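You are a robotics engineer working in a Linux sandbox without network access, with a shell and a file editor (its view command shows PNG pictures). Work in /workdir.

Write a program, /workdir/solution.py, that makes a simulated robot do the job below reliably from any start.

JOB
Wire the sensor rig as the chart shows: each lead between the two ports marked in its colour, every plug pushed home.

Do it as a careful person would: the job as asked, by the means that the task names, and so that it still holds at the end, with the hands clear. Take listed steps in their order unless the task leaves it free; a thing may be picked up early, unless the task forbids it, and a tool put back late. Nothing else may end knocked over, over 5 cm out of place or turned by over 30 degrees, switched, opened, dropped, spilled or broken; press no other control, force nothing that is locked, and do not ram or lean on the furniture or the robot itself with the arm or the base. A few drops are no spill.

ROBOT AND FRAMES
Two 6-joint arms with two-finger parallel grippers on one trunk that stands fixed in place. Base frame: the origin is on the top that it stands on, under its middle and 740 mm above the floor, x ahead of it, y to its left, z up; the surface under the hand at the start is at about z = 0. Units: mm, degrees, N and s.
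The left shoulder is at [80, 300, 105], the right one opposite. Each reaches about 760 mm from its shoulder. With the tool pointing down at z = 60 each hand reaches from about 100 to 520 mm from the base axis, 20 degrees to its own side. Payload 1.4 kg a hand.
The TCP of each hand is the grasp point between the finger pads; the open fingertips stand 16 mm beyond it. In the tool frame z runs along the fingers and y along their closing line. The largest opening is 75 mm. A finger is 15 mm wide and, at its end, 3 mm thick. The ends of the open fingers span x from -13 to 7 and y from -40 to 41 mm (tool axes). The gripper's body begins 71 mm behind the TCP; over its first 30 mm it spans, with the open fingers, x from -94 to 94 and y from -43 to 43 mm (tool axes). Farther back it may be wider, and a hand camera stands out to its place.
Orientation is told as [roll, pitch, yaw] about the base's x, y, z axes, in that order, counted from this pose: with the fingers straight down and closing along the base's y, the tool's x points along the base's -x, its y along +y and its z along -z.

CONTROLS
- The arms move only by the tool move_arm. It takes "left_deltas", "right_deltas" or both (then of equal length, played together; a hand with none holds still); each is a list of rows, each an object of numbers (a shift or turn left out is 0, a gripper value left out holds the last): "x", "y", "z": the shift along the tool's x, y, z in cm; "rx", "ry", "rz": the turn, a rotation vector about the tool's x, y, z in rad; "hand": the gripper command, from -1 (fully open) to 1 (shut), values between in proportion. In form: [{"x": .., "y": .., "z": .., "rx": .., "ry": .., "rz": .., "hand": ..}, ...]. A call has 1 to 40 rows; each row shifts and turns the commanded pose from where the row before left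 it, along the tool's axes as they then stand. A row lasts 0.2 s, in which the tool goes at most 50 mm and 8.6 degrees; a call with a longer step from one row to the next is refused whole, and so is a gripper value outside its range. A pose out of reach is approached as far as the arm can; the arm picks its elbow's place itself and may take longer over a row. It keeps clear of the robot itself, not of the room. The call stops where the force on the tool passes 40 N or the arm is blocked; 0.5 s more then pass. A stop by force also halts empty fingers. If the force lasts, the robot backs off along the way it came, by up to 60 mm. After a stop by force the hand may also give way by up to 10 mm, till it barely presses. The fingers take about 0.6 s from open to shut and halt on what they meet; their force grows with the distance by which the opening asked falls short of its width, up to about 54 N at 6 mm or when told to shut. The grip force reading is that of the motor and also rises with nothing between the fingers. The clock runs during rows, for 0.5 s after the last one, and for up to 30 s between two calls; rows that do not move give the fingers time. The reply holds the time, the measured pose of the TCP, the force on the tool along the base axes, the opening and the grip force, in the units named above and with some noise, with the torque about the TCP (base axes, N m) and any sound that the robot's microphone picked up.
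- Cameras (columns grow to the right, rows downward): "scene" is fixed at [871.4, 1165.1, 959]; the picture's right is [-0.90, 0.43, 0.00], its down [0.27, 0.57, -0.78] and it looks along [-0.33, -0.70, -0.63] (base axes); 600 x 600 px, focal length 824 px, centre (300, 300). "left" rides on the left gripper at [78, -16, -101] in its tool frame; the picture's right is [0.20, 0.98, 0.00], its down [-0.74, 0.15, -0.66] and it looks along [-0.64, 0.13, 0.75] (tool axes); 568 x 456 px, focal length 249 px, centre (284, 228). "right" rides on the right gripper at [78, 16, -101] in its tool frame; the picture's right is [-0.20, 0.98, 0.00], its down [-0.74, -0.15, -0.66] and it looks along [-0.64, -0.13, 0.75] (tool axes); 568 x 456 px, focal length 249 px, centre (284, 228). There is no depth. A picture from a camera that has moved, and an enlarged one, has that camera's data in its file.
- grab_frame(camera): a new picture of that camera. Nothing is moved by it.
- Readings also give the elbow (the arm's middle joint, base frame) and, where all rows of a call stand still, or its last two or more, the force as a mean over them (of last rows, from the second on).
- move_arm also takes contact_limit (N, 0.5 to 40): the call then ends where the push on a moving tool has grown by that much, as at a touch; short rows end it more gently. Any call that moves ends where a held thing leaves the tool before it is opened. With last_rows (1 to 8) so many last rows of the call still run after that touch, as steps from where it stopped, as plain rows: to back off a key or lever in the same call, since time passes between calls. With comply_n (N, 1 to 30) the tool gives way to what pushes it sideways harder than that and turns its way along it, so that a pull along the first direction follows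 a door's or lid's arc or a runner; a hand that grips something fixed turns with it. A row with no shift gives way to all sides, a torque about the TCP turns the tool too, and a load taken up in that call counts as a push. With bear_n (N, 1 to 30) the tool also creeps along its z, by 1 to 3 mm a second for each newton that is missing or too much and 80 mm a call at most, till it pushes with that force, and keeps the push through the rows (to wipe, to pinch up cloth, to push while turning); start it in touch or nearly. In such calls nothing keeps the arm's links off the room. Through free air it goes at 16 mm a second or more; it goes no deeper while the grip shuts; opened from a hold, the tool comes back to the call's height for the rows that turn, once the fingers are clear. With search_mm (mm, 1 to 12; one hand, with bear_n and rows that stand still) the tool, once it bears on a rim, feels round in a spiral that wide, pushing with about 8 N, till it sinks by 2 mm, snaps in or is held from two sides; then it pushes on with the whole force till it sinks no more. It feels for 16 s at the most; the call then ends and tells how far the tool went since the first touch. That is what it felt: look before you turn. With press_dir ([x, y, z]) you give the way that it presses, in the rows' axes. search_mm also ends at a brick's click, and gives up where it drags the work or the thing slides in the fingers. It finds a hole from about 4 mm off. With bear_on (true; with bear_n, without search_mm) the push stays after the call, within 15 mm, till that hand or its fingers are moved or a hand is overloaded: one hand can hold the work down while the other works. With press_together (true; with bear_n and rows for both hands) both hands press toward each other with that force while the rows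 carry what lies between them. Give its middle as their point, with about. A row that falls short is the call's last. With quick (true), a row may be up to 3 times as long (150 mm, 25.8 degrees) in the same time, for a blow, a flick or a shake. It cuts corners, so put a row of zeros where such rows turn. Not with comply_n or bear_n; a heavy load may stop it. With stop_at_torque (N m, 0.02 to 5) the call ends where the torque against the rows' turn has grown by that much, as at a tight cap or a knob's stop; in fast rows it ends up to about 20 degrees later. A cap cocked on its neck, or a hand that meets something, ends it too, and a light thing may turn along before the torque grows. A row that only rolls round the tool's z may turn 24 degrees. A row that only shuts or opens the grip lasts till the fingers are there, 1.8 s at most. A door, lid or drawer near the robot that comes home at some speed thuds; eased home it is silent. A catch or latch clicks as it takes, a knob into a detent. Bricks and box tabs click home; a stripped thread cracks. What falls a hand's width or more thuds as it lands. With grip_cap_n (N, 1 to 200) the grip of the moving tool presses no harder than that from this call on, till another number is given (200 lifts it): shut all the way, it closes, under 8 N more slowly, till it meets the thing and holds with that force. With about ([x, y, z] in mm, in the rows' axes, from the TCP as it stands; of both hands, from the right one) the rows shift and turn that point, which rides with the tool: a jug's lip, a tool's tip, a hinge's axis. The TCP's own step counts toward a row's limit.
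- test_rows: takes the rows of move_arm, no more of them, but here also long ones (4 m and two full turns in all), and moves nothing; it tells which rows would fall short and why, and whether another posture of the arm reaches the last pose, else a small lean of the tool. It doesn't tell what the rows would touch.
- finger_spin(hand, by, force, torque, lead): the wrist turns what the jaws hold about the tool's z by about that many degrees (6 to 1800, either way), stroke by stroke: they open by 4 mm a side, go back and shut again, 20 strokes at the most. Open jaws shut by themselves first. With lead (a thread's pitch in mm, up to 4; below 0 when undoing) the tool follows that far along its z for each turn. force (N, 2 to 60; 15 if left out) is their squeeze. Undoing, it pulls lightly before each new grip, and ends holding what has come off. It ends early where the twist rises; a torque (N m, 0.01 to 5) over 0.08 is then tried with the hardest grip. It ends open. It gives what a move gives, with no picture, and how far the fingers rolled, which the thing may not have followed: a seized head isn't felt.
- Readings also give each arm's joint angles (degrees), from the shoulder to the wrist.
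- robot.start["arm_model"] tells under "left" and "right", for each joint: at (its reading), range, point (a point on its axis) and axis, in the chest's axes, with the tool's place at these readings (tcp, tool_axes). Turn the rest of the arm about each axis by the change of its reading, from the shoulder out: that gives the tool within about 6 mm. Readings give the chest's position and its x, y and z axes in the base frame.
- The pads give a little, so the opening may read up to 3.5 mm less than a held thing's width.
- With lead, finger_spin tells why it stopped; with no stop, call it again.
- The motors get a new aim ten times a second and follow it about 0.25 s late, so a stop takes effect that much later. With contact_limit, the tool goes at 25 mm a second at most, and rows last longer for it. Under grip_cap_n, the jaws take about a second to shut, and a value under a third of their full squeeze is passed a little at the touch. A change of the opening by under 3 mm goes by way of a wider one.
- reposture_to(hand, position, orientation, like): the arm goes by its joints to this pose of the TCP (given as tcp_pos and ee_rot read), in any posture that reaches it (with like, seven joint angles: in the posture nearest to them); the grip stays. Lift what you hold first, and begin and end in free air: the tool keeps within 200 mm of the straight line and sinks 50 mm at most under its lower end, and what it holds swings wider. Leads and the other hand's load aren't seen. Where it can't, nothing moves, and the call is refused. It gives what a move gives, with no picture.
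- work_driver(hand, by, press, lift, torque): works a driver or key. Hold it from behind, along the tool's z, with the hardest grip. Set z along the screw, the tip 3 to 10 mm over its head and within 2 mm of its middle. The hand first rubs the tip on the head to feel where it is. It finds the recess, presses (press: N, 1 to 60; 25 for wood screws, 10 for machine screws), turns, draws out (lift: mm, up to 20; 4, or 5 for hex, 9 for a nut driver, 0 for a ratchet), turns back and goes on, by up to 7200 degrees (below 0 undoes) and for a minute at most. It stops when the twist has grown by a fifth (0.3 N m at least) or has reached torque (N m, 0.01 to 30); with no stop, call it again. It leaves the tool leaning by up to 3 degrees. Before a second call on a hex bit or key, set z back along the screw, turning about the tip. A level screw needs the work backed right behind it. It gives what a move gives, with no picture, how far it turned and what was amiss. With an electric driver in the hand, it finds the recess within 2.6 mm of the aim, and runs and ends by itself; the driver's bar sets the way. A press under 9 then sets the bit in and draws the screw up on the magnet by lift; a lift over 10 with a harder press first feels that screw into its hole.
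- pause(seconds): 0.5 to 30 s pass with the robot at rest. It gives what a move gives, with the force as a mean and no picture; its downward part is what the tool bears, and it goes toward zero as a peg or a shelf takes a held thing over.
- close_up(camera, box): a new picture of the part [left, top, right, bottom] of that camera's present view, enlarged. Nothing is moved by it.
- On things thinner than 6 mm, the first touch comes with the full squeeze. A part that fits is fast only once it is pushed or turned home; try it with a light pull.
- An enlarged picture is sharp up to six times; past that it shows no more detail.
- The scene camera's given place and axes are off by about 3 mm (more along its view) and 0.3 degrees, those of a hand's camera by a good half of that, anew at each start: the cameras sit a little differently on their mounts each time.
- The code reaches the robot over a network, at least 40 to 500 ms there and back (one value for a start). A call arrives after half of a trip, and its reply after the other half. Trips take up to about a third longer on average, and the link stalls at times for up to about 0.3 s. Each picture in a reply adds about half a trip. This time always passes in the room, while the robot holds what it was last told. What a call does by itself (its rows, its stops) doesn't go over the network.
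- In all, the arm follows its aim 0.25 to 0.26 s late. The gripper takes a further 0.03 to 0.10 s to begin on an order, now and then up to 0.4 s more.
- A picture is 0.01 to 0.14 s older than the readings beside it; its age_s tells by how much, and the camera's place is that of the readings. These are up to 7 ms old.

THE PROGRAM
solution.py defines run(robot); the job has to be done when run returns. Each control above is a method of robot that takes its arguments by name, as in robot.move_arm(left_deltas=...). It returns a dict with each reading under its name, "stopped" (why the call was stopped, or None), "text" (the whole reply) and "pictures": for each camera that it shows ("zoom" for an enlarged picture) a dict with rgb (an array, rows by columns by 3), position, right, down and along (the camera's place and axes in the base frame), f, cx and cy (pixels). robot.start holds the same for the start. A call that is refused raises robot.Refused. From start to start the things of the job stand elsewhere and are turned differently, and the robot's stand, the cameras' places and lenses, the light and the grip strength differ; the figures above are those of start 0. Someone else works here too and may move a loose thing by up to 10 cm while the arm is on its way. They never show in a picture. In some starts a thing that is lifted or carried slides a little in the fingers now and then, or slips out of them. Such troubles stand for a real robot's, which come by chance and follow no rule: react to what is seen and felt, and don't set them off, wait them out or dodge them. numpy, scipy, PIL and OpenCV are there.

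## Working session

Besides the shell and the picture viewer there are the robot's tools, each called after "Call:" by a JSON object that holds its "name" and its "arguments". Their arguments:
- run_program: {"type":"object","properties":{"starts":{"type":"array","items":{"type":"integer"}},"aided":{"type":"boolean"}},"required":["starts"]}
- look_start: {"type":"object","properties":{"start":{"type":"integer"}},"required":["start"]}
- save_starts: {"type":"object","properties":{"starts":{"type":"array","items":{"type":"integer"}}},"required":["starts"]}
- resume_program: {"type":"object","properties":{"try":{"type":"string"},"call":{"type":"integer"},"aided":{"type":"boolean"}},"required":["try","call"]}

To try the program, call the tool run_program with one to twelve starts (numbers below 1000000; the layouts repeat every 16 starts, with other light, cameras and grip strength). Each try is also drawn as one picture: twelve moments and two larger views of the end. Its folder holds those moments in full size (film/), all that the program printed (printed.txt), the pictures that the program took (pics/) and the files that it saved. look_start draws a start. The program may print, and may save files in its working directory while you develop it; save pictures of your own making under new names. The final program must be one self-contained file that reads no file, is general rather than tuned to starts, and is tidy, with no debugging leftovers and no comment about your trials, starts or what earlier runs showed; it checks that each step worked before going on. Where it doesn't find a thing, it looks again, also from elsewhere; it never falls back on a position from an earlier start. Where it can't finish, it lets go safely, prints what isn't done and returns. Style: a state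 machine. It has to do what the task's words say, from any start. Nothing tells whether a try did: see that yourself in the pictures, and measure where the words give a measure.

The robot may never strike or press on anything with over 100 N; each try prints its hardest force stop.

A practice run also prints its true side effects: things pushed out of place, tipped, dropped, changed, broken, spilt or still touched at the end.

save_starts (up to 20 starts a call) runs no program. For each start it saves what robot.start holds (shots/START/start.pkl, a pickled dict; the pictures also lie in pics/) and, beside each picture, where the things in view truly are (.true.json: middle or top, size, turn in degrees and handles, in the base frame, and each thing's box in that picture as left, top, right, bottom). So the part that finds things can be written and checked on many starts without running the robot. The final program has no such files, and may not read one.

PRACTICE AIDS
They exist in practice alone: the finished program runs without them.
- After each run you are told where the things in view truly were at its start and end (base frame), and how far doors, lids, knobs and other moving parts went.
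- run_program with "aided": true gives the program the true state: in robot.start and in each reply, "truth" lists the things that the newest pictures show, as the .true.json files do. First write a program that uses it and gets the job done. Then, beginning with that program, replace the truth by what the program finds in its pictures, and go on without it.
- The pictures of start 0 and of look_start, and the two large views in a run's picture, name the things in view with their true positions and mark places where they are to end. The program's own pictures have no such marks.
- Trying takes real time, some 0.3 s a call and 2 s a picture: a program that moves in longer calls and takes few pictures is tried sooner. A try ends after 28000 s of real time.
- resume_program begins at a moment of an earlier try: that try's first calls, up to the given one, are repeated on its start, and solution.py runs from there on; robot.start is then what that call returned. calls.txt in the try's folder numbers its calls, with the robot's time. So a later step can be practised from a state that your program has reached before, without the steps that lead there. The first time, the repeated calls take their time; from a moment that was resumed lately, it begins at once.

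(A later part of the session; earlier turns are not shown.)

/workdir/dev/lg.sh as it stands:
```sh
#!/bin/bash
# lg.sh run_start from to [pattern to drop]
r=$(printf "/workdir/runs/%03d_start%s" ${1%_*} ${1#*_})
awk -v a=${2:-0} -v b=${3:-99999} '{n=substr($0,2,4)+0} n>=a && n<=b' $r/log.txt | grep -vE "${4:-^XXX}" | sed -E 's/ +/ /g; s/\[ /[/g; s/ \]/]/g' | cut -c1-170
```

```bash
cd /workdir; cat src/4_arm.py
```

```text
# -------------------------------------------------------------------- the arm

class Chain:
    """One arm's kinematics in the base frame, as its motors read it."""

    def __init__(self, model, chest):
        joints = [i for i, (low, high) in enumerate(model["range"]) if high > low]
        self.low, self.high = np.array(model["range"])[joints].T
        self.axes = unit(np.array(model["axis"])[joints])
        self.points = np.array(model["point"])[joints] + chest
        self.home = frame(Rotation.from_matrix(np.array(model["tool_axes"]).T).as_matrix(),
                          np.add(model["tcp"], chest))
        self.start = np.array(model["at"])[joints]
        self.home, self.axes, self.points = self.unfold(-self.start)
        self.wrist = np.array([self.points[5, 0], self.points[0, 1], self.points[5, 2]])

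    def unfold(self, q):
        """The tool's pose, and each joint's axis and a point on it."""
        q = np.asarray(q, float)
        T, axes, points = frame(p=np.zeros(q.shape[:-1] + (3,))), [], []
        for i, (axis, point) in enumerate(zip(self.axes, self.points)):
            axes.append(T[..., :3, :3] @ axis)
            points.append(T[..., :3, :3] @ point + T[..., :3, 3])
            K, angle = np.cross(np.eye(3), axis), np.radians(q[..., i, None, None])
            R = np.eye(3) + np.sin(angle) * K + (1 - np.cos(angle)) * (K @ K)
            T = T @ placed(R, point, point)
        return T @ self.home, np.stack(axes, -2), np.stack(points, -2)

    def forward(self, q):
        return self.unfold(q)[0]

    def inverse(self, T):
        """The left arm's joint angles for the pose; one that is too far gives a straight elbow."""
        moved = T @ invert(self.home)
        wrist = moved[..., :3, :3] @ self.wrist + moved[..., :3, 3] - self.points[0]
        swing = -azimuth(wrist)
        M = euler("Z", swing) @ moved[..., :3, :3]
        pitch = np.arctan2(-M[..., 0, 1], -M[..., 2, 1])
        shoulder, upper, fore, hand = np.diff([*self.points[:4], self.wrist], axis=0) @ [1j, 0, 1]
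        span = wrist[..., 2] + 1j * np.hypot(wrist[..., 0], wrist[..., 1]) - shoulder - hand * np.exp(1j * pitch)
        cosine = (abs(span) ** 2 - abs(upper) ** 2 - abs(fore) ** 2) / (2 * abs(upper * fore))
        elbow = np.arccos(np.clip(cosine, -1, 1)) - np.angle(fore / upper)
        lift = np.angle(span / (upper + fore * np.exp(1j * elbow)))
        rest = [lift, elbow, pitch - lift - elbow, np.arccos(np.clip(M[..., 1, 1], -1, 1)),
                np.arctan2(-M[..., 1, 0], M[..., 1, 2])]
        return wrap(np.stack([swing, *np.degrees(rest)], -1))

    def slack(self, q):
        """How far the joints are from their limits, and the elbow from being straight or folded."""
        elbow = np.minimum(q[..., 2] - STRAIGHT_ELBOW, FOLDED_ELBOW - q[..., 2])
        return np.minimum(np.minimum(q - self.low, self.high - q).min(-1), elbow)

    def within(self, q, margin=0.5):
        return np.clip(q, self.low + margin, self.high - margin)


STRAIGHT_ELBOW, FOLDED_ELBOW = 32.0, 141.0
JOINT_STIFFNESS = np.array([80.0, 80.0, 80.0, 10.0, 10.0, 10.0])
ROW_STEP, ROW_TURN, MAX_ROWS = 45.0, 8.2, 40
FULL_OPENING = 75.0
TOOL_DOWN = np.diag([-1.0, 1.0, -1.0])
LENS = np.array([78.0, -16.0, -101.0])
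# How far the calibration may stray: the stand's pose, the joints' zeros, the camera's mount.
CALIBRATION_SPREAD = np.array([30, 30, 8, 1.2, 1.2, 10] + [1.2] * 5 + [2.0] + [1.5] * 3 + [0.25] * 3)


class Blocked(Exception):
    """The arm was stopped, or could not go where it was sent."""


class Arm:
    """An arm that is moved in the rig's frame, as far as it has been calibrated to it."""

    def __init__(self, robot, side, sounds):
        self.robot, self.side, self.sounds = robot, side, sounds
        self.chain = Chain(robot.start["arm_model"][side], np.array(robot.start["chest position"]))
        self.note(robot.start)
        self.aim, self.goal, self.trim = self.read, self.q, np.zeros(3)
        self.mount = invert(self.read) @ camera_pose(robot.start["pictures"][side])
        self.anchor(np.eye(4))

    # calibration

    def anchor(self, stand):
        """Start a calibration from this guess of the base frame's pose."""
        self.stand, self.errors, self.sightings = stand, np.zeros(len(CALIBRATION_SPREAD)), []

    def base(self, errors=None):
        return nudge((self.errors if errors is None else errors)[:6]) @ self.stand

    def tool(self, q=None, errors=None):
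        errors = self.errors if errors is None else errors
        return self.base(errors) @ self.chain.forward((self.q if q is None else q) + errors[6:12])

    def lens(self, errors=None):
        """The hand camera's pose in the tool's frame."""
        return self.mount @ nudge((self.errors if errors is None else errors)[12:])

    def learn(self, view, pixels):
        """Refit the calibration with ports that the hand camera sees from here."""
        self.sightings += [(self.q, PORTS[port], (pixel - view.centre) / view.focal)
                           for port, pixel in pixels.items()]
        q, ports, bearings = (np.array(column) for column in zip(*self.sightings))

        def misses(errors):
            cameras = self.tool(q, errors) @ self.lens(errors)
            local = np.einsum("nij,ni->nj", cameras[:, :3, :3], ports - cameras[:, :3, 3])
            return np.r_[(local[:, :2] - bearings * local[:, 2:]).ravel(), errors / CALIBRATION_SPREAD]

        self.errors = least_squares(misses, self.errors, loss="soft_l1", f_scale=1.5, ftol=1e-4).x

    def joints(self, T):
        return self.chain.inverse(invert(self.base()) @ T) - self.errors[6:12]

    def foot(self):
        return apply(self.base(), self.chain.points[0]) * [1, 1, 0]

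    def wrist_motors(self, T):
        """Where the fourth and the fifth joint's motors are when the tool is at this pose."""
        return apply(self.base(), self.chain.unfold(self.joints(T))[2][..., 3:5, :])

    # motion

    def note(self, reply):
        rpy = reply[self.side + "_ee_rot"]
        self.read = frame(euler("xyz", *rpy) @ TOOL_DOWN, reply[self.side + "_tcp_pos"])
        self.q = self.chain.inverse(self.read)
        self.opening = reply[self.side + "_opening"]

    def call(self, control, **arguments):
        """Use one of the robot's controls and note its reply."""
        try:
            reply = getattr(self.robot, control)(**arguments)
        except self.robot.Refused as refusal:
            raise Blocked from refusal
        self.note(reply)
        self.sounds.append(str(reply.get("heard", "")))
        blocked = reply["stopped"] or any("out of reach" in key for key in reply)
        if blocked or control == "reposture_to":
            self.aim, self.goal, self.trim = self.read, self.q, np.zeros(3)
        if blocked:
            raise Blocked

    def play(self, rows, **options):
        for first in range(0, len(rows), MAX_ROWS):
            self.call("move_arm", **{self.side + "_deltas": rows[first:first + MAX_ROWS]}, **options)

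    def reposture(self, T):
        """Let the robot find its own way to the pose."""
        q = self.chain.within(self.joints(T))
        T = self.chain.forward(q)
        angles = Rotation.from_matrix(T[:3, :3] @ TOOL_DOWN).as_euler("xyz", degrees=True)
        self.call("reposture_to", hand=self.side, position=T[:3, 3].tolist(), orientation=angles.tolist(),
                  like=np.insert(q, 2, 0.0).tolist())

    def follow(self, path, step=ROW_STEP, rest=0, lean=0.0, opening=None):
        """Go through these joint angles, with the commands beyond them by `lean`."""
        rows, last = [], self.aim
        for pose in shifted(self.chain.forward(self.chain.within(np.array(path) + lean)), self.trim):
            distance, angle = separation(last, pose)
            count = int(max(distance / step, angle / ROW_TURN)) + 1
            for part in between(last, pose, np.arange(1, count + 1) / count):
                change = invert(last) @ part
                values = np.r_[change[:3, 3] / 10, turn_vector(change[:3, :3])]
                rows.append(dict(zip(("x", "y", "z", "rx", "ry", "rz"), values.tolist())))
                last = part
        if opening is not None:
            rows[0]["hand"] = self.hand_value(opening)
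        self.aim, self.goal = last, path[-1]
        self.play(rows + [{"x": 0.0}] * rest)

    def leaning(self, q, force, point):
        """What the soft joints' commands must add for a tool's point to press with this force."""
        T, axes, points = self.chain.unfold(q)
        levers = np.cross(axes, apply(T, point) - points) / 1000
        return np.degrees(levers @ (self.base()[:3, :3].T @ force) / JOINT_STIFFNESS)

    def straight(self, start, T, step=ROW_STEP):
        """Joint angles along the straight way to the pose; at a joint's limit the tool leans to keep to it."""
        distance, angle = separation(self.tool(start), T)
        count = int(max(distance / (0.95 * step), angle / (0.95 * ROW_TURN))) + 1
        poses = between(self.tool(start), T, np.arange(1, count + 1) / count)
        axes = self.tool(self.chain.within(self.joints(poses)))[:, :3, :3]
        return list(self.chain.within(self.joints(frame(axes, poses[:, :3, 3]))))

    def line(self, T, step=ROW_STEP, **options):
        self.follow(self.straight(self.goal, T, step), step, **options)

    def swing(self, start, end, height):
        """A way by the joints that keeps the tool above `height`."""
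        fine = self.chain.forward(start + np.linspace(0, 1, 21)[:, None] * (end - start))
        distances, angles = np.array([separation(a, b) for a, b in zip(fine, fine[1:])]).T
        work = np.r_[0, np.cumsum(np.maximum(distances / ROW_STEP, angles / ROW_TURN) + 1e-6)]
        count = int(work[-1] / 0.92) + 1
        shares = np.interp(np.arange(1, count + 1) / count * work[-1], work, np.linspace(0, 1, 21))
        poses = self.tool(start + shares[:, None] * (end - start))
        floor = min(height, self.tool(start)[2, 3], self.tool(end)[2, 3])
        poses[:, 2, 3] = np.maximum(poses[:, 2, 3], floor)
        return list(self.chain.within(self.joints(poses)))

    def raised(self, T, height, reach=1000.0):
        """Joint angles for the pose lifted to `height`, drawn in to `reach` or as far as the arm needs."""
        inward = (self.foot() - T[:3, 3]) * [1, 1, 0]
        insets = np.arange(0, 200, 10)[:, None] + max(np.linalg.norm(inward) - reach, 0)
        q = self.joints(shifted(T, max(height - T[2, 3], 0) * UP + insets * unit(inward)))
        return self.chain.within(q[np.argmax(q[:, 2] > STRAIGHT_ELBOW + 2)], 2.0)

    def settle(self, tolerance, tries=2):
        """Work off what the soft joints lack of their goal."""
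        for _ in range(tries):
            lack = (self.chain.forward(self.goal) - self.read)[:3, 3]
            if np.linalg.norm(lack) < tolerance:
                break
            if np.linalg.norm(lack) < 8.0:
                self.trim = np.clip(self.trim + 0.7 * lack, -6.0, 6.0)
            self.follow([self.goal])

    def seek(self, force, width):
        """Feel round for the hole under the held thing and push it in; True if that came to an end."""
        try:
            self.play([{"x": 0.0}], bear_n=force, search_mm=width, press_dir=(-self.tool()[2, :3]).tolist())
        except Blocked:
            return True
        return False

    def press(self, growth):
        """Push down until the force has grown by this much; the push ends with the stop."""
        try:
            for limit in (growth, 1.0, 0.5):
                self.play([dict(zip("xyz", (-0.4 * self.tool()[2, :3]).tolist()))] * 12, contact_limit=limit)
        except Blocked:
            return
        self.reposture(self.tool())

    @staticmethod
    def hand_value(opening):
        return float(np.clip(1 - 2 * opening / FULL_OPENING, -1, 1))

    def grip(self, opening, cap=None):
        """Open or shut the fingers; if a stop halts them, they are told once more."""
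        options = {} if cap is None else {"grip_cap_n": cap}
        for _ in range(2):
            with suppress(Blocked):
                self.play([{"hand": self.hand_value(opening)}], **options)
                return


TABLE_STEP = 4.0
TABLE = np.stack(np.meshgrid(np.arange(-460, 461, TABLE_STEP), np.arange(-360, 201, TABLE_STEP), [3.0]), -1)[:, :, 0]


class Eyes:
    """The scene camera and the working hand's camera."""

    def __init__(self, robot, arm):
        self.robot, self.arm = robot, arm
        self.first = {name: robot.start["pictures"][name] for name in ("scene", arm.side)}
        self.gains = {name: white_balance(picture["rgb"]) for name, picture in self.first.items()}
        self.scene_pose = None
        self.table = np.zeros(TABLE.shape[:2], np.uint8)

    def view_of(self, camera, picture):
        if camera == "scene":
            pose = self.arm.base() @ camera_pose(picture) if self.scene_pose is None else self.scene_pose
        else:
            self.arm.q = self.arm.chain.inverse(camera_pose(picture) @ invert(self.arm.mount))
            pose = self.arm.tool() @ self.arm.lens()
        rgb = cv2.transform(np.asarray(picture["rgb"]), np.diag(self.gains[camera]))
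        return View(rgb, pose, picture["f"], (picture["cx"] - 0.5, picture["cy"] - 0.5))

    def field(self, camera):
        """What the camera covers from where it is now, without taking a picture."""
        picture = self.first[camera]
        if camera == "scene":
            return self.view_of(camera, picture)
        return View(picture["rgb"], self.arm.tool() @ self.arm.lens(), picture["f"],
                    (picture["cx"] - 0.5, picture["cy"] - 0.5))

    def noted(self, view):
        """Enter what the view shows in the map of the table."""
        if len(self.arm.sightings) >= 20:
            labels = view.labels_at(TABLE, TABLE_STEP / 2)
            self.table = np.where(labels > 0, labels, self.table)
        return view

    def free_table(self, points):
        """How far bare table has been seen all round these points."""
        room = cv2.distanceTransform((self.table == BARE).astype(np.uint8), cv2.DIST_L2, 5)
        return TABLE_STEP * at_pixels(room, (points - TABLE[0, 0])[..., :2] / TABLE_STEP)

    def take(self, control, **arguments):
        reply = getattr(self.robot, control)(**arguments)
        self.arm.sounds.append(str(reply.get("heard", "")))
        return reply["pictures"]

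    def look(self, camera):
        return self.noted(self.view_of(camera, self.take("grab_frame", camera=camera)[camera]))

    def look_at(self, camera, point, radius):
        """An enlarged view of what lies within `radius` of the point."""
        field = self.field(camera)
        share = np.clip(2 * radius * field.scale(point) / field.size.min(), 1 / 6, 1)
        size = np.round(share * field.size)
        corner = np.clip(np.round(field.project(point) - size / 2), 0, field.size - size)
        pictures = self.take("close_up", camera=camera, box=[*corner.tolist(), *(corner + size).tolist()])
        return self.noted(self.view_of(camera, pictures["zoom"]))
```

```bash
cd /workdir; cat src/3_plug.py
```

```text
# ---------------------------------------------------------- plugs in pictures
# A plug's pose has its origin in the body's middle, x toward the tip, y across the width.

Fit = namedtuple("Fit", "pose quality score", defaults=[0.0])

# The place between the pads where a plug is taken, in the tool's frame.
PINCH = np.array([-4.0, 0.0, 11.0])
FINGERTIP = np.array([(-13.0, 0.0, 16.0), (7.0, 0.0, 16.0)])
# Points on a plug's axis before and behind its body: only the cable's end shows the paint.
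BEYOND_ENDS = np.array([[(end * x, 0.0, 0.0) for x in range(18, 29, 2)] for end in (1, -1)])


def plug_parts(kind):
    """Points whose convex hulls are the body, the cable's sleeve and the metal tip."""
    def ring(x, radius):
        return heading(np.arange(0, 360, 15.0))[:, [2, 0, 1]] * radius + [x, 0, 0]

    ends, metal = (BODY / 2, BODY / 2 + kind.tip), np.array(kind.rim) / 2 - 1
    if kind is USB:
        ball = unit([v for v in product((0, 1, 2), repeat=3) if max(v) == 2])
        corner = np.array([BODY, kind.width, kind.thickness]) / 2 - 1.9 + 1.7 * ball
        body = np.vstack([corner * signs for signs in product((-1, 1), repeat=3)])
        tip = np.array(list(product(ends, (-metal[1], metal[1]), (-metal[0], metal[0]))))
    else:
        body = np.vstack([ring(end * (BODY / 2 - 0.1 - inset), kind.width / 2 - 0.75 + inset)
                          for end in (-1, 1) for inset in (0, 0.6)])
        tip = np.vstack([ring(x, metal[0]) for x in ends])
    return body, np.vstack([ring(-BODY / 2, 3.6), ring(-BODY / 2 - SLEEVE, 2.3)]), tip


PARTS = {kind: plug_parts(kind) for kind in (USB, SYNC, POWER, JACK)}


def tip_of(kind):
    return np.array([BODY / 2 + kind.tip, 0.0, 0.0])


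def seated(port, spin=0.0):
    """The pose of a plug that is home in its port."""
    return frame(euler("ZY", spin, 90.0), PORTS[port] + UP * BODY / 2)


def plug_angle(held):
    """How far a held plug points from the fingers' direction toward the camera's side."""
    return float(np.degrees(np.arctan2(held[0, 0], held[2, 0])))


def on_edge(held):
    """Whether a held plug is gripped across its thickness."""
    return bool(abs(held[1, 1]) < 0.7)


def overhang(held):
    """How far a held plug's body stands out beyond the fingertips."""
    return BODY / 2 - apply(invert(held), FINGERTIP)[:, 0].max()


def outline(view, pose, kind):
    """Points of the plug's model on the paint's outline, and the outward directions in the picture."""
    hulls = []
    for part in PARTS[kind]:
        pixels = view.project(apply(pose, part)).astype(np.float32)
        order = cv2.convexHull(pixels, returnPoints=False)[:, 0]
        hulls.append((part[np.r_[order, order[0]]], pixels[np.r_[order, order[0]]]))
    if apply(invert(pose), view.pose[:3, 3])[0] < BODY / 2:
        hulls.pop()
    scale, points, normals = view.scale(pose[:3, 3]), [], []
    for loop, pixels in hulls[:2]:
        sides = np.diff(pixels, axis=0)
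        walked = np.r_[0, np.cumsum(np.linalg.norm(sides, axis=1) + 1e-6)]
        marks = np.arange(0, walked[-1], 1.3 * scale)
        side = np.searchsorted(walked, marks, "right") - 1
        share = ((marks - walked[side]) / np.diff(walked)[side])[:, None]
        free = np.array([all(cv2.pointPolygonTest(other, place, True) < -0.8 * scale
                             for _, other in hulls if other is not pixels)
                         for place in (pixels[side] + share * sides[side]).tolist()])
        points.append((loop[side] + share * (loop[side + 1] - loop[side]))[free])
        normals.append(unit(sides[side][:, ::-1] * [1, -1] + 1e-9)[free])
    return np.vstack(points), np.vstack(normals)


def edge_offsets(view, mask, pixels, normals, reach):
    """How far along each normal the paint ends, in pixels; NaN where it doesn't within reach."""
    reach, band = int(np.ceil(reach)), 4
    steps = np.arange(-reach - band, reach + band + 1)
    lines = pixels[:, None] + steps[None, :, None] * normals[:, None]
    total = np.cumsum(at_pixels(mask, lines), 1)
    drop = (2 * total[:, band:-band] - total[:, :-2 * band] - total[:, 2 * band:]) / band
    edge = np.argmax(drop - 0.2 * abs(steps[band:-band]) / reach, 1)
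    change = np.sum(np.diff(at_pixels(view.shades, lines), axis=1) ** 2, -1)
    middles = steps[:-1] + 0.5
    offsets = steps[band + edge] + 0.5
    for _ in range(2):
        weights = change * np.exp(-0.5 * ((middles - offsets[:, None]) / 1.5) ** 2) + 1e-9
        offsets = weights @ middles / weights.sum(1)
    return np.where(drop[np.arange(len(edge)), edge] > 0.6, offsets, np.nan)


def fit_outline(view, mask, kind, expected, spread, start=(0, 0, 0, 0, 0, 0)):
    """Fit the plug's outline to the paint, with its pose within about `spread` of `expected`."""
    x, quality = np.array(start, float), 0.0
    for reach in (4.0, 2.5, 1.2, 0.7):
        pose = expected @ nudge(x)
        if not view.shows(pose[:3, 3]) or view.local(pose[:3, 3])[2] < 60:
            return Fit(pose, 0.0)
        points, normals = outline(view, pose, kind)
        scale, pixels = view.scale(pose[:3, 3]), view.project(apply(pose, points))
        offsets = edge_offsets(view, mask, pixels, normals, max(reach * scale, 2))
        found = np.isfinite(offsets)
        if found.sum() < 12:
            return Fit(pose, 0.0)
        hidden = ~found & (at_pixels(mask, pixels) == UNSURE)
        levels, noise = (np.sum(pixels * normals, 1) + offsets)[found], max(0.14 * reach * scale, 0.7)

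        def misses(y):
            off = np.sum(view.project(apply(expected @ nudge(y), points[found])) * normals[found], 1) - levels
            return np.r_[np.sign(off) * np.sqrt(np.log1p((off / noise) ** 2)), 2.5 * y / spread]

        result = least_squares(misses, x, x_scale=[1, 1, 1, 4, 3, 3], max_nfev=8, ftol=1e-3)
        x, quality = result.x, np.sum(abs(result.fun[:-6]) < 1.4) / (len(points) - 0.6 * hidden.sum())
    pose = expected @ nudge(x)
    ahead, behind = at_pixels(mask, view.project(apply(pose, BEYOND_ENDS))).mean(1)
    return Fit(pose, quality * (1.0 if behind > ahead + 0.1 else 0.5))


def hull_mask(view, points, grow=0):
    """The pixels that the convex hull of these points covers."""
    mask = np.zeros(view.rgb.shape[:2], np.uint8)
    ahead = points[view.local(points)[:, 2] > 20]
    if len(ahead) > 2:
        hull = cv2.convexHull(np.clip(view.project(ahead), -2e4, 2e4).astype(np.int32))
        cv2.fillConvexPoly(mask, hull, 1)
        if grow >= 1:
            cv2.polylines(mask, [hull], True, 1, 2 * int(grow))
    return mask > 0


def support(points):
    """The height of the table or the rig under these points."""
    heights = np.zeros(np.shape(points)[:-1])
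    for low, high in BLOCKS:
        over = np.all((points[..., :2] > low[:2]) & (points[..., :2] < high[:2]), -1)
        heights = np.maximum(heights, over * high[2])
    return heights


def resting_places(view, pixel, lift):
    """Where a thing seen at this pixel may be, if its middle is `lift` above what it lies on."""
    low = view.on_level(pixel, min(support(view.on_level(pixel, lift)), PLATE[1, 2]) + lift)
    on_top = view.on_level(pixel, TOP + lift)
    sight = np.linspace(on_top, low, 12)
    if support(on_top) < TOP:
        return [low]
    return [on_top] if np.any(sight[:, 2] < support(sight)) else [low, on_top]


def lowered(view, pose, kind):
    """The pose moved along the line of sight to the nearest place where the plug rests on something."""
    shares = np.arange(-0.3, 0.12, 0.002)
    shifts = shares[:, None] * (pose[:3, 3] - view.pose[:3, 3])
    points = apply(pose, np.vstack([part[::3] for part in PARTS[kind]])) + shifts[:, None]
    sunk = np.max([-points[..., 2]] + [-1.5 - box_distance(points, block) for block in BLOCKS[:-1]]
                  + [-box_distance(points, PLATE)], 0).max(-1) > 0
    landings = np.nonzero(sunk[1:] & ~sunk[:-1])[0]
    return shifted(pose, shifts[landings[np.argmin(abs(shares[landings]))]]) if len(landings) else pose


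def thick_spots(view, mask, kind):
    """Places where the paint is as thick as a plug's body, the most plug-like first."""
    mask = cv2.morphologyEx((mask > UNSURE).astype(np.uint8), cv2.MORPH_CLOSE, np.ones((2, 2), np.uint8))
    depth = cv2.GaussianBlur(cv2.distanceTransform(mask, cv2.DIST_L2, 5), (0, 0), 1.0)
    spots = []
    for pixel, radius in peaks(depth, 1.4, 3):
        place = resting_places(view, pixel, kind.thickness / 2)[0]
        radius = (radius + 0.2) / view.scale(place)
        if 2.9 < radius < 1.1 * kind.width and all(np.linalg.norm(place - p) > 22 for _, p in spots):
            spots.append((abs(np.log(radius / (0.45 * kind.width))), place))
    return [place for _, place in sorted(spots, key=lambda spot: spot[0])]


def lying_poses(view, mask, kind, near):
    """The best poses for a plug that lies flat near this place, one for each way round."""
    image, grid = view.flat(frame(p=near), (48, 48), 1.0, mask.astype(np.float32))
    x, y = np.meshgrid(*[np.arange(-30.0, 31.0)] * 2)
    ranked = []
    for facing in np.arange(0, 360, 10.0):
        along, across = np.moveaxis(np.stack([x, y], -1) @ euler("Z", facing)[:2, :2], -1, 0)
        outside = np.maximum(abs(along) - BODY / 2, abs(across) - kind.width / 2)
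        sleeve = (abs(along + BODY / 2 + SLEEVE / 2) <= SLEEVE / 2 + 2) & (abs(across) < 3.5)
        pattern = np.where(sleeve | (outside < 0), 1.0, -0.7 * ((outside > 1.5) & (outside < 8)))
        scores = cv2.matchTemplate(image, pattern.astype(np.float32), cv2.TM_CCORR)
        _, score, _, (column, row) = cv2.minMaxLoc(scores)
        ranked.append((score, facing, grid[row + 30, column + 30]))
    ranked.sort(key=lambda entry: -entry[0])
    reverse = next(entry for entry in ranked if abs(wrap(entry[1] - ranked[0][1])) > 120)
    return [frame(euler("Z", facing), middle) for _, facing, place in (ranked[0], reverse)
            for middle in resting_places(view, view.project(place), kind.thickness / 2)]


def best(*fits):
    return max(fits, key=lambda fit: fit.quality)


def fit_loose_plug(view, mask, kind, near, known=None):
    """The pose of a loose plug near this place: lying flat, or else on its edge, leaning or as `known`."""
    flat, rolls = lying_poses(view, mask, kind, near), 1.0 if kind is USB else 0.01
    spread = np.array([30, 30, 1.2, 5 * rolls, 3, 30])
    fit = best(*(fit_outline(view, mask, kind, pose, spread) for pose in flat))
    if kind is USB and fit.quality < 0.85:
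        edge = frame(euler("X", 90.0), UP * (kind.width - kind.thickness) / 2)
        fit = best(fit, *(fit_outline(view, mask, kind, pose @ edge, spread[[0, 2, 1, 3, 5, 4]]) for pose in flat))
    if fit.quality < 0.75:
        spread = np.array([30, 30, 20, 80 * rolls, 40, 30])
        leans = [(0, 35), (0, -35)] + [(45, 0), (-45, 0)] * (kind is USB)
        other = best(*(fit_outline(view, mask, kind, pose, spread, [0, 0, 0, roll, pitch, 0])
                       for pose in flat for roll, pitch in leans))
        if known is not None:
            other = best(other, *(fit_outline(view, mask, kind, known, spread / 2, [0, *shift, 0, 0, 0])
                                  for shift in ((0, 0), (5, 0), (-5, 0), (0, 5), (0, -5))))
        if other.quality > fit.quality + 0.1:
            return Fit(lowered(view, other.pose, kind), other.quality)
    return fit


def fit_standing_plug(view, mask, port):
    """The pose of a plug that stands in this port, home or not."""
    spread = np.array([15, 1, 1, 0.01, 2, 2])
    return best(*(fit_outline(view, mask, PORT_KINDS[port], seated(port), spread, [-lift, 0, 0, 0, 0, 0])
                  for lift in (0, 6)))


def clutter(view, plug, kind):
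    """Points of cables and of other plugs close beside this plug."""
    mask = view.labels > BARE
    for part in (*PARTS[kind], BEYOND_ENDS[1] - [8, 0, 0]):
        mask &= ~hull_mask(view, apply(plug, part), (1.5 + 3 * (len(part) < 8)) * view.scale(plug[:3, 3]))
    image, grid = view.flat(frame(p=plug[:3, 3]), (44, 44), 2.0, mask.astype(np.float32))
    return grid[image > 0.5]


def contrast(view, direction, blur):
    """How sharply the picture changes along this direction, from 0 to 1."""
    shades = cv2.GaussianBlur(np.log(view.shades + 10), (0, 0), blur)
    slope = sum(cv2.Sobel(shades, cv2.CV_32F, *order) * part / 8 for order, part in zip(((1, 0), (0, 1)), direction))
    step = 2.5 * blur * np.linalg.norm(slope, axis=-1)
    return step / (step + 0.3)


def plug_edges(kind, narrow):
    """Edges of a plug that is seen from its broad or its `narrow` side, as rows of points.

    Each end of a part gives its near and its far rim; then come the parts' flanks.
    """
    order = slice(None, None, -1 if narrow else 1)
    body = np.array([kind.width, kind.thickness])[order] / 2 - 0.4
    metal = np.array(kind.rim[::-1])[order] / 2 - 1
    end, tip, flat = BODY / 2 - 0.4, BODY / 2 + kind.tip, kind is USB

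    def rims(x, half, across, flat):
        across = np.array(across)
        rise = half[1] * (1.0 if flat else np.sqrt(1 - across ** 2))
        return [np.stack(np.broadcast_arrays(x, half[0] * across, side * rise), -1) for side in (1, -1)]

    def flanks(xs, halves, rise):
        return [np.linspace(*np.c_[xs, np.multiply(side, halves), [side * rise * flat] * 2], 6) for side in (-1, 1)]

    middle, sides = np.linspace(-0.6, 0.7, 6), np.outer((-1, 1), np.array([0.55, 0.65, 0.75]) + 0.17 * flat).ravel()
    ends = (rims(tip - 0.2, metal * (1.0 if flat else 0.5), middle, flat) + rims(end, body, sides, flat)
            + rims(-end, body, (-0.7, -0.6, 0.6, 0.68, 0.76, 0.84), flat) + rims(-end, body, middle, flat)
            + rims(-BODY / 2 - SLEEVE, (2.4, 2.4), middle, False))
    return np.array(ends + flanks((tip - 2, tip - 0.5 * kind.tip), [metal[0]] * 2, metal[1])
                    + flanks((13, 8), [body[0] + 0.3] * 2, body[1] - 1.3) + flanks((-19, -24), (3.1, 2.4), 0)
                    + [np.linspace((-12, 0, body[1]), (10, 0, body[1]), 6)])


def fit_held_plug(view, colour, kind, tool, expected, spread):
    """The held plug's pose in the tool's frame, from the edges of its parts.

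    It may differ from the expected pose by about `spread`: in its angle, and with its tip across
    the line of sight, along it and toward a finger.  The quality is how much of it shows the paint;
    what another lead hides counts by half.
    """
    mask, narrow = paint_map(view.rgb, colour, 10), on_edge(expected)
    shown = np.maximum(mask, UNSURE * (view.labels > BARE))
    roll = frame(euler("X", 90.0 * narrow))
    expected, camera = expected @ invert(roll), apply(invert(tool), view.pose[:3, 3])
    edges = plug_edges(kind, narrow) * [1, 1, np.sign(apply(invert(expected), camera)[2])]
    middle, ahead = view.project(apply(tool @ expected, [(0, 0, 0), (5, 0, 0)]))
    along, scale = unit(ahead - middle), view.scale(apply(tool, PINCH))
    nose = np.array([BODY / 2, 0, 0])
    sight = unit(apply(expected, nose) - camera)
    moves = np.array([unit(np.cross([0, 1, 0], sight)), sight, [0, 1, 0]])

    def poses_of(x):
        return placed(euler("Y", x[:, 0]) @ expected[:3, :3], nose, apply(expected, nose) + x[:, 1:] @ moves)

    def judge(x, blur):
        poses = poses_of(x)
        world = tool @ poses
        pixels = view.project(np.einsum("nij,kmj->knmi", world[:, :3, :3], edges, optimize=True) + world[:, None, :3, 3])
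        before = np.sum((camera - poses[:, :3, 3]) * poses[:, :3, 0], -1)[:, None, None]
        tip, front, rear = (np.where(shows, pixels[far], pixels[far - 1]) for shows, far in (
            (before > tip_of(kind)[0], 1), (before > BODY / 2, 3), (before < -BODY / 2, 5)))
        ends, sides = contrast(view, along, blur), contrast(view, along[::-1] * [1, -1], blur)
        soft, step = cv2.GaussianBlur(mask, (0, 0), blur), 2 * blur * along
        terms = [(10, ends, tip), (10, ends, front), (8, ends, rear), (8, ends, pixels[6]), (10, ends, pixels[8]),
                 (8, soft, front - step), (-8, soft, front + step), (4, soft, rear + step), (-4, soft, rear - step),
                 (6, soft, pixels[16])] + [(5, sides, flank) for flank in pixels[10:16]]
        strays = np.c_[x[:, 0], ((poses - expected) @ [*tip_of(kind), 1])[:, :3] @ moves.T] / spread
        return (sum(weight * at_pixels(image, places).mean(-1) for weight, image, places in terms)
                - 0.5 * np.sum(strays ** 2, -1)), at_pixels(shown, pixels[16]).mean(-1)

    random = np.random.default_rng(0)
    x = random.normal(size=(8000, 4)) * (1.2 * spread + np.array([0, 1, 1, 0]) * spread[0] * kind.tip / 90)
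    for blur, kept in ((1.0, 150), (0.6, 80), (0.35, 40), (0.22, 25), (0.16, 15)):
        scores, paint = judge(x, max(blur * scale, 0.8))
        top = np.argsort(-scores)[:kept]
        fit = Fit(poses_of(x[top[:10]].mean(0, keepdims=True))[0] @ roll, paint[top[0]], scores[top[0]])
        x = x[random.choice(top, 2500)] + random.normal(size=(2500, 4)) * blur * [3, 0.6, 2.5, 0.5]
    return fit
```

```bash
cd /workdir; cat src/5_plan.py; awk 'length>120{print FILENAME": "FNR": "length}' src/*.py; python3 -m pyflakes --version 2>&1 | head -1
```

```text
# ------------------------------------------------------------------- planning

Grasp = namedtuple("Grasp", "pose above opening cost usable")
Stroke = namedtuple("Stroke", "site outside poses tip push")

CABLE_REACH = 310.0
GRASP_TILT, GRASP_SLIDE = 5.0, -12.0
# A plug's lean from upright while it is turned in a corner and the tool keeps its tilt.
LEANS = np.array([56.0, 43.0, 30.0, 30.0, 30.0, 30.0])
# The share that is made by then of the tool's own turn, and of the plug's way into the grip.
TILT_SHARES = np.array([0.0, 0.0, 0.0, 0.35, 0.7, 1.0])
SINK_SHARES = np.array([0.0, 0.1, 0.2, 0.45, 0.75, 1.0])
# A plug turns in the grip about this point of its own; it is to end at this angle and depth.
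PIVOT, LAST_ANGLE, LAST_DEPTH = np.array([-12.0, 0.0, 0.0]), 8.0, 12.0
MOTOR_RADIUS = 58.0
# Corners that a plug can be turned in, as (x, y, z, azimuth into the wall): under the blocks'
# tall walls, and under the plate's low edge, which the fingers can pass over.
WALLS = [(-153, -78, 8, 0), (153, -78, 8, 180), (-153, -66, 8, 0), (153, -66, 8, 180),
         (-149, 72, 8, 0), (149, 72, 8, 180), (-108, -33, 8, -90), (0, -33, 8, -90), (108, -33, 8, -90),
         (-175, -74, 0, 0), (175, -74, 0, 180), (-175, -10, 0, 0), (175, -10, 0, 180)]


def hand_spheres(opening):
    """The hand, its camera and the wrist as spheres (x, y, z, radius) in the tool's frame."""
    finger = np.array([(-11.5, 14.5, 1.5), (-3, 14.5, 1.5), (5.5, 14.5, 1.5), (4.5, 6, 3), (-5, 6, 3),
                       (-19, 6, 3), (3, -5, 5), (-13, -5, 5), (-31, -4, 4), (1, -20, 8), (-22, -20, 8),
                       (-50, -19, 6), (-2, -42, 12), (-36, -42, 12), (-69, -36, 8), (-88, -52, 10)])
    spheres = [(x, side * (opening / 2 + r), z, r) for side in (-1, 1) for x, z, r in finger]
    spheres += [(x, y, -78, 22) for x in (-72, -44, -16) for y in (-22, 22)]
    return np.array(spheres + [(*LENS, 21), (40, -10, -112, 10), (-44, 0, -120, 35), (-44, 0, -166, 62)])


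class Room:
    """What stands round the arm, and the plans that keep clear of it."""

    def __init__(self, arm):
        self.arm = arm
        self.chart = None
        self.standing = {}

    def columns(self):
        """Round things as (foot, radius, height, lean): the robot's own parts, and plugs in ports."""
        foot, base = self.arm.foot(), self.arm.base()
        post, other_foot = base[:3, 3], apply(base, self.arm.chain.points[0] * [1, -1, 0])
        own = [(foot, 72.0, 120.0, 0.0), (foot, 48.0, 170.0, 0.0), (other_foot, 85.0, 900.0, 0.0),
               (post, 54.0, 75.0, 0.0), (post + 19 * base[:3, 0], 30.0, 900.0, -0.315 * base[:3, 0])]
        return own + [(PORTS[port], PORT_KINDS[port].width / 2, TOP + BODY + SLEEVE + 4, 0.0)
                      for port in self.standing]

    def distance(self, points, blocks=BLOCKS):
        distances = [points[..., 2]] + [box_distance(points, block) for block in blocks]
        for foot, radius, height, lean in self.columns():
            aside = np.linalg.norm((points - foot - lean * points[..., 2:])[..., :2], axis=-1) - radius
            over = points[..., 2] - height
            distances.append(np.where(over > 0, np.hypot(np.maximum(aside, 0), over), aside))
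        if self.chart is None:
            distances.append(190.0 - points[..., 1])
        else:
            sheet = np.array([[*-CHART_HALF, -120], [*CHART_HALF, 4]])
            distances.append(box_distance(apply(invert(self.chart), points), sheet))
        return np.min(distances, 0)

    def clearance(self, T, opening, blocks=BLOCKS):
        """The gap between the hand, at each of these poses, and everything else."""
        spheres = hand_spheres(opening)
        centres = np.einsum("...ij,mj->...mi", T[..., :3, :3], spheres[:, :3]) + T[..., None, :3, 3]
        return np.minimum((self.distance(centres, blocks) - spheres[:, 3]).min(-1),
                          self.distance(self.arm.wrist_motors(T)).min(-1) - MOTOR_RADIUS)

    def slack(self, T):
        return self.arm.chain.slack(self.arm.joints(T))

    def route(self, T, height, tether=None):
        """Joint angles up to `height`, across and down to the pose; drawn in where room or lead is short."""
        arm, ways, ends = self.arm, [], np.array([self.arm.tool(self.arm.goal), T])
        if tether is not None:
            spans = (ends[:, :3, 3] - tether) * [1, 1, 0]
            excess = np.maximum(np.linalg.norm(spans, axis=-1, keepdims=True) - CABLE_REACH + 40, 0)
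            ends = shifted(ends, -excess * heading(azimuth(spans)))
        for cost, (reach, drift) in enumerate(((1000, 0), (420, 0), (340, 0), (1000, 70), (1000, 140), (300, 140))):
            up, over = (arm.raised(shifted(end, -drift * heading(azimuth(end[:3, 3]))), height, reach)
                        for end in ends)
            way = arm.straight(arm.goal, arm.tool(up)) + arm.swing(up, over, height) + arm.straight(over, T)
            lack = np.maximum(12 - self.clearance(arm.tool(np.array(way)), arm.opening), 0)
            ways.append((np.sum(lack ** 2) / 10 + cost, way))
            if not lack.any():
                break
        return min(ways, key=lambda way: way[0])[1]

    def inward(self, place):
        return azimuth(self.arm.foot() - place)

    def viewpoint(self, target, distance=230.0, slew=0.0, tilt=None, lowest=125.0):
        """A pose from which the hand camera sees the target, clear of the fingers."""
        slews, tilts, distances = np.array(list(product(
            range(-90, 91, 15), range(-70, 31, 5), range(150, 460, 20))), float).T
        R = tool_axes(self.inward(target) + slews, tilts)
        sight = R @ unit([-0.32, 0.065, 1.0])
        poses = frame(R, target - distances[:, None] * sight - R @ LENS)
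        slant = np.degrees(np.arccos(-sight[:, 2])) / 4 if tilt is None else abs(tilts - tilt)
        costs = slant + abs(distances - distance) / 8 + abs(slews - slew) / 3
        usable = np.nonzero((self.slack(poses) > 3) & (poses[:, 2, 3] > lowest))[0]
        usable = usable[np.argsort(costs[usable])][:400]
        clear = usable[self.clearance(poses[usable], FULL_OPENING) > 15]
        return poses[clear[0]] if len(clear) else None

    def grasp(self, plug, kind, refused=(), beside=np.zeros((0, 3)), like=None):
        """The best way to take a lying plug; it is `usable` if the plug can be turned from it."""
        flips, skews, tilts, rolls, slides = np.array(list(product(
            (0, 180), (0, 12, -12, 24, -24, 36, -36), range(-45, 26, 5),
            (0, 10, -10, 20, -20), (0, -3, 5, 10, 17))), float).T
        axis = plug[:3, 0]
        level = euler("ZY", azimuth(axis), -np.degrees(np.arcsin(axis[2])))
        width = kind.thickness if abs(plug[:3, 1] @ level[:, 2]) > 0.85 else kind.width
        R = level @ euler("X", rolls) @ tool_axes(flips + skews, tilts)
        poses = placed(R, PINCH, plug[:3, 3] + (GRASP_SLIDE + slides[:, None]) * axis)
        underside = (kind.thickness + kind.width - width) / 2
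        depth = (level[:, 2] @ R) @ (FINGERTIP - PINCH).T
        sink = np.maximum(depth.min(1) + underside + 2.0, -6) * np.cos(np.radians(rolls)) ** 2
        poses = shifted(poses, -sink[:, None] * level[:, 2])
        lift = unit(UP - R[:, :, 1] * R[:, 2:, 1])
        aboves = shifted(poses, 35 * lift)
        usable = (flips == 0) & (tilts >= -5) & (slides < 10)
        costs = (0.4 * abs(tilts - GRASP_TILT) + 0.9 * abs(skews) + 0.8 * abs(rolls) + 1.5 * abs(slides)
                 + 30 * ~usable + 10 * (flips > 0))
        for pose in refused:
            costs += 25 * (np.sum(R * pose[:3, :3], (1, 2)) > 2.9)
            costs += 15 * (np.linalg.norm(poses[:, :3, 3] - pose[:3, 3], axis=-1) < 8)
        if like is not None:
            costs += 12 * (np.sum(R * like[:3, :3], (1, 2)) < 2.8)
        reachable = np.nonzero((self.slack(poses) > 2.5) & (self.slack(aboves) > 0))[0]
        choice = None
        for chunk in np.array_split(reachable[np.argsort(costs[reachable])], len(reachable) // 200 + 1):
            if not len(chunk) or choice is not None and choice.cost < costs[chunk[0]]:
                break
            for gap in (8.0, 4.5):
                room = np.min([self.clearance(shifted(poses[chunk], up * lift[chunk]), width + 2 * gap)
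                               for up in (8.5, 20, 35)], 0)
                x, y, _ = np.moveaxis((beside - poses[chunk, None, :3, 3]) @ R[chunk], -1, 0)
                swept = np.sum((abs(x + 3) < 12) & (abs(y) < width / 2 + gap + 3), -1)
                total = (costs[chunk] + 2 * (8 - gap) + 5 * np.maximum(5 - room, 0) + 1000 * (room < 0.5)
                         + np.minimum(1.5 * swept, 60))
                i = chunk[np.argmin(total)]
                if total.min() < (1000 if choice is None else choice.cost):
                    choice = Grasp(poses[i], aboves[i], width + 2 * gap, total.min(), bool(usable[i]))
        return choice

    def stroke(self, held, kind, tether, refused):
        """An arc round the held plug's tip, in the corner under a wall, that swings the plug upright."""
        angle, pivot = plug_angle(held), apply(held, PIVOT)
        low = angle < 52
        sites, skews, steeper, last_tilts, run_ups = np.array(list(product(
            [i for i, wall in enumerate(WALLS) if low == (wall[2] == 0)],
            (0, 10, -10, 20, -20), (0, 8, -6), (9, 3, -3, -10), (65, 30)))).T
        nooks, intos = np.array(WALLS, float)[sites, :3], np.array(WALLS, float)[sites, 3]
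        tilts = np.clip(LEANS[0] - steeper - angle, -44, np.minimum(last_tilts, -5))
        leans = np.minimum(LEANS[:, None], angle + tilts)
        leans[0] = angle + tilts
        leans += TILT_SHARES[:, None] * (LAST_ANGLE + last_tilts - leans[-1])
        tilts = tilts + TILT_SHARES[:, None] * (last_tilts - tilts)
        sinks = SINK_SHARES * max(pivot[2] - PIVOT[0] - LAST_DEPTH, 1.5)
        tips = pivot + (tip_of(kind)[0] - PIVOT[0] - sinks[:, None, None]) * euler("Y", leans - tilts)[..., 2]
        places = nooks + (kind.rim[on_edge(held)] / 2 - 1) * (
            abs(np.sin(np.radians(leans)))[..., None] * UP - np.cos(np.radians(leans))[..., None] * heading(intos))
        places[0] += (-1.0 if low else 5.0) * UP - 9 * heading(intos)
        R = tool_axes(intos + skews, tilts)
        poses = frame(R, places - np.einsum("...ij,...j", R, tips))
        outside = shifted(poses[0], run_ups[:, None] * (0.45 * UP - heading(intos + skews)))
        room = np.minimum(self.clearance(np.array([outside, poses[0]]), self.arm.opening).min(0),
                          self.clearance(poses[[2, -1]], self.arm.opening, BLOCKS[:-1] * low).min(0))
        slack = np.minimum(self.slack(poses).min(0), self.slack(outside))
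        costs = (np.linalg.norm(places[0] - self.arm.tool()[:3, 3], axis=-1) / 12 + 0.6 * abs(skews)
                 + 0.8 * abs(steeper) - last_tilts + 3 * np.maximum(7 - room, 0) + (0.05 if low else -0.25) * run_ups
                 + 6 * np.sum(sites[:, None] == refused, -1) + 30 * (intos == -90) + 6 * (nooks[:, 1] > 0)
                 + 3 * np.maximum(12 - slack, 0) + 1000 * ((room < 0) | (slack < 2)))
        if tether is not None:
            costs += np.maximum(np.linalg.norm(outside[:, :3, 3] - tether, axis=-1) - CABLE_REACH, 0)
        i = np.argmin(costs)
        if costs[i] > 900:
            return None
        return Stroke(sites[i], outside[i], poses[:, i], apply(held, tip_of(kind)), heading(intos[i]))

    def seating(self, held, kind, port, refused=()):
        """The tool's pose that puts the held plug home in the port with the least twist, or None."""
        spins = np.arange(0, 360, 180.0 if kind is USB else 7.5)
        poses = np.array([seated(port, spin) for spin in spins]) @ invert(held)
        room = self.clearance(shifted(poses, 4 * UP), self.arm.opening + 10)
        slack = np.minimum(self.slack(poses), self.slack(shifted(poses, (kind.tip + 15) * UP)))
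        facings = azimuth(poses[:, :3, 0])
        twists = wrap(facings - azimuth(self.arm.tool(self.arm.goal)[:3, 0]))
        costs = (abs(twists) / 8 + 2 * np.maximum(10 - room, 0) + np.maximum(10 - slack, 0)
                 + 3 * np.sum(abs(wrap(facings[:, None] - refused)) < 35, -1) + 1000 * ((slack < 1) | (room < -2)))
        return poses[np.argmin(costs)] if costs.min() < 1000 else None

    def lay_down(self, held, kind, tether, refused, free_table):
        """A pose that lays the held plug on free table, where it can be taken well."""
        here, angle = self.arm.tool() @ held, plug_angle(held)
        level = np.clip(np.sign(angle) * 90 - angle, -45, 25)
        xs, ys, slews, tilts = np.array(list(product(range(-380, 381, 20), range(-260, 121, 20), range(-100, 101, 20),
                                                     np.unique([level, min(level, -5), level / 2]))), float).T
        places = np.stack([xs, ys, np.full_like(xs, kind.thickness / 2 + 3)], -1)
        facings = self.inward(places) + slews
        poses = placed(tool_axes(facings + 180 * (angle < 0), tilts), held[:3, 3], places)
        lowest = poses[:, 2:3, :3] @ np.vstack([FINGERTIP, *(apply(held, part) for part in PARTS[kind])]).T
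        poses = shifted(poses, (1 - lowest.min(-1) - poses[:, 2:3, 3]) * UP)
        retakes = [placed(tool_axes(facings + slip, 0.0), PINCH, places) for slip in (-12, 12)]
        ways = places - here[:3, 3]
        costs = (np.linalg.norm(ways, axis=1) / 10 + abs(wrap(facings - azimuth(here[:3, 0]))) / 5
                 + abs(wrap(facings - azimuth(ways))) / 10 + abs(slews) / 8 + abs(tilts - level) / 2
                 + np.maximum(45 - free_table(places + 8 * heading(facings)), 0))
        for place in refused:
            costs += 30 * (np.linalg.norm(places - place, axis=1) < 50)
        if tether is not None:
            spans = np.linalg.norm(places - tether, axis=1)
            costs += (np.maximum(spans - CABLE_REACH + 20, 0) + np.maximum(260 - spans, 0) / 4
                      + abs(wrap(facings - azimuth(places - tether))) / 3)
        good = (self.slack(poses) > 3) & (self.slack(retakes[0]) > 3) & (self.slack(retakes[1]) > 3)
        good &= (box_distance(places, PLATE) > 40) & (self.distance(places + 60 * UP) > 55)
        for i in np.nonzero(good)[0][np.argsort(costs[good])][:300]:
            if min(self.clearance(shifted(T[i], 12 * UP), 30.0) for T in (poses, *retakes)) > 6:
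                return poses[i]
        return None


src/2_view.py: 233: 121
src/2_view.py: 235: 121
src/3_plug.py: 300: 121
python3.13: No module named pyflakes
```

```bash
cd /workdir/dev; ./sm.sh 49_121 425 530 | cut -c1-220
```

```text
*snap* seek[-2.6 -0.8 -9.1] 
@430 822s SEARCH blue 3 L432:.96(-228,-151,5;-86) @432PICK L434:.97(-229,-153,5;-86) H438:85>88c6,14 W(-153,-66;20,-26) H456:20>20c-7,24 !alt v456 q 1.00 phi 58>19.8 c [-6.7 1.6 24.] tip [1.5 1.6 46.6] o 16.20 (0.6s) sc 
@516 1035s SEARCH blue 3 L519:.17(-103,0,13;-108) L520:.16(-114,19,13;157) L521:.12(-174,68,16;153 r90) L523:.25(-164,-109,8;-155 r77) L526:.33(-170,-107,5;-129) L527:.35(-51,13,35;24 r-39) L528:.38(-62,18,27;-1 e14 r-46
```

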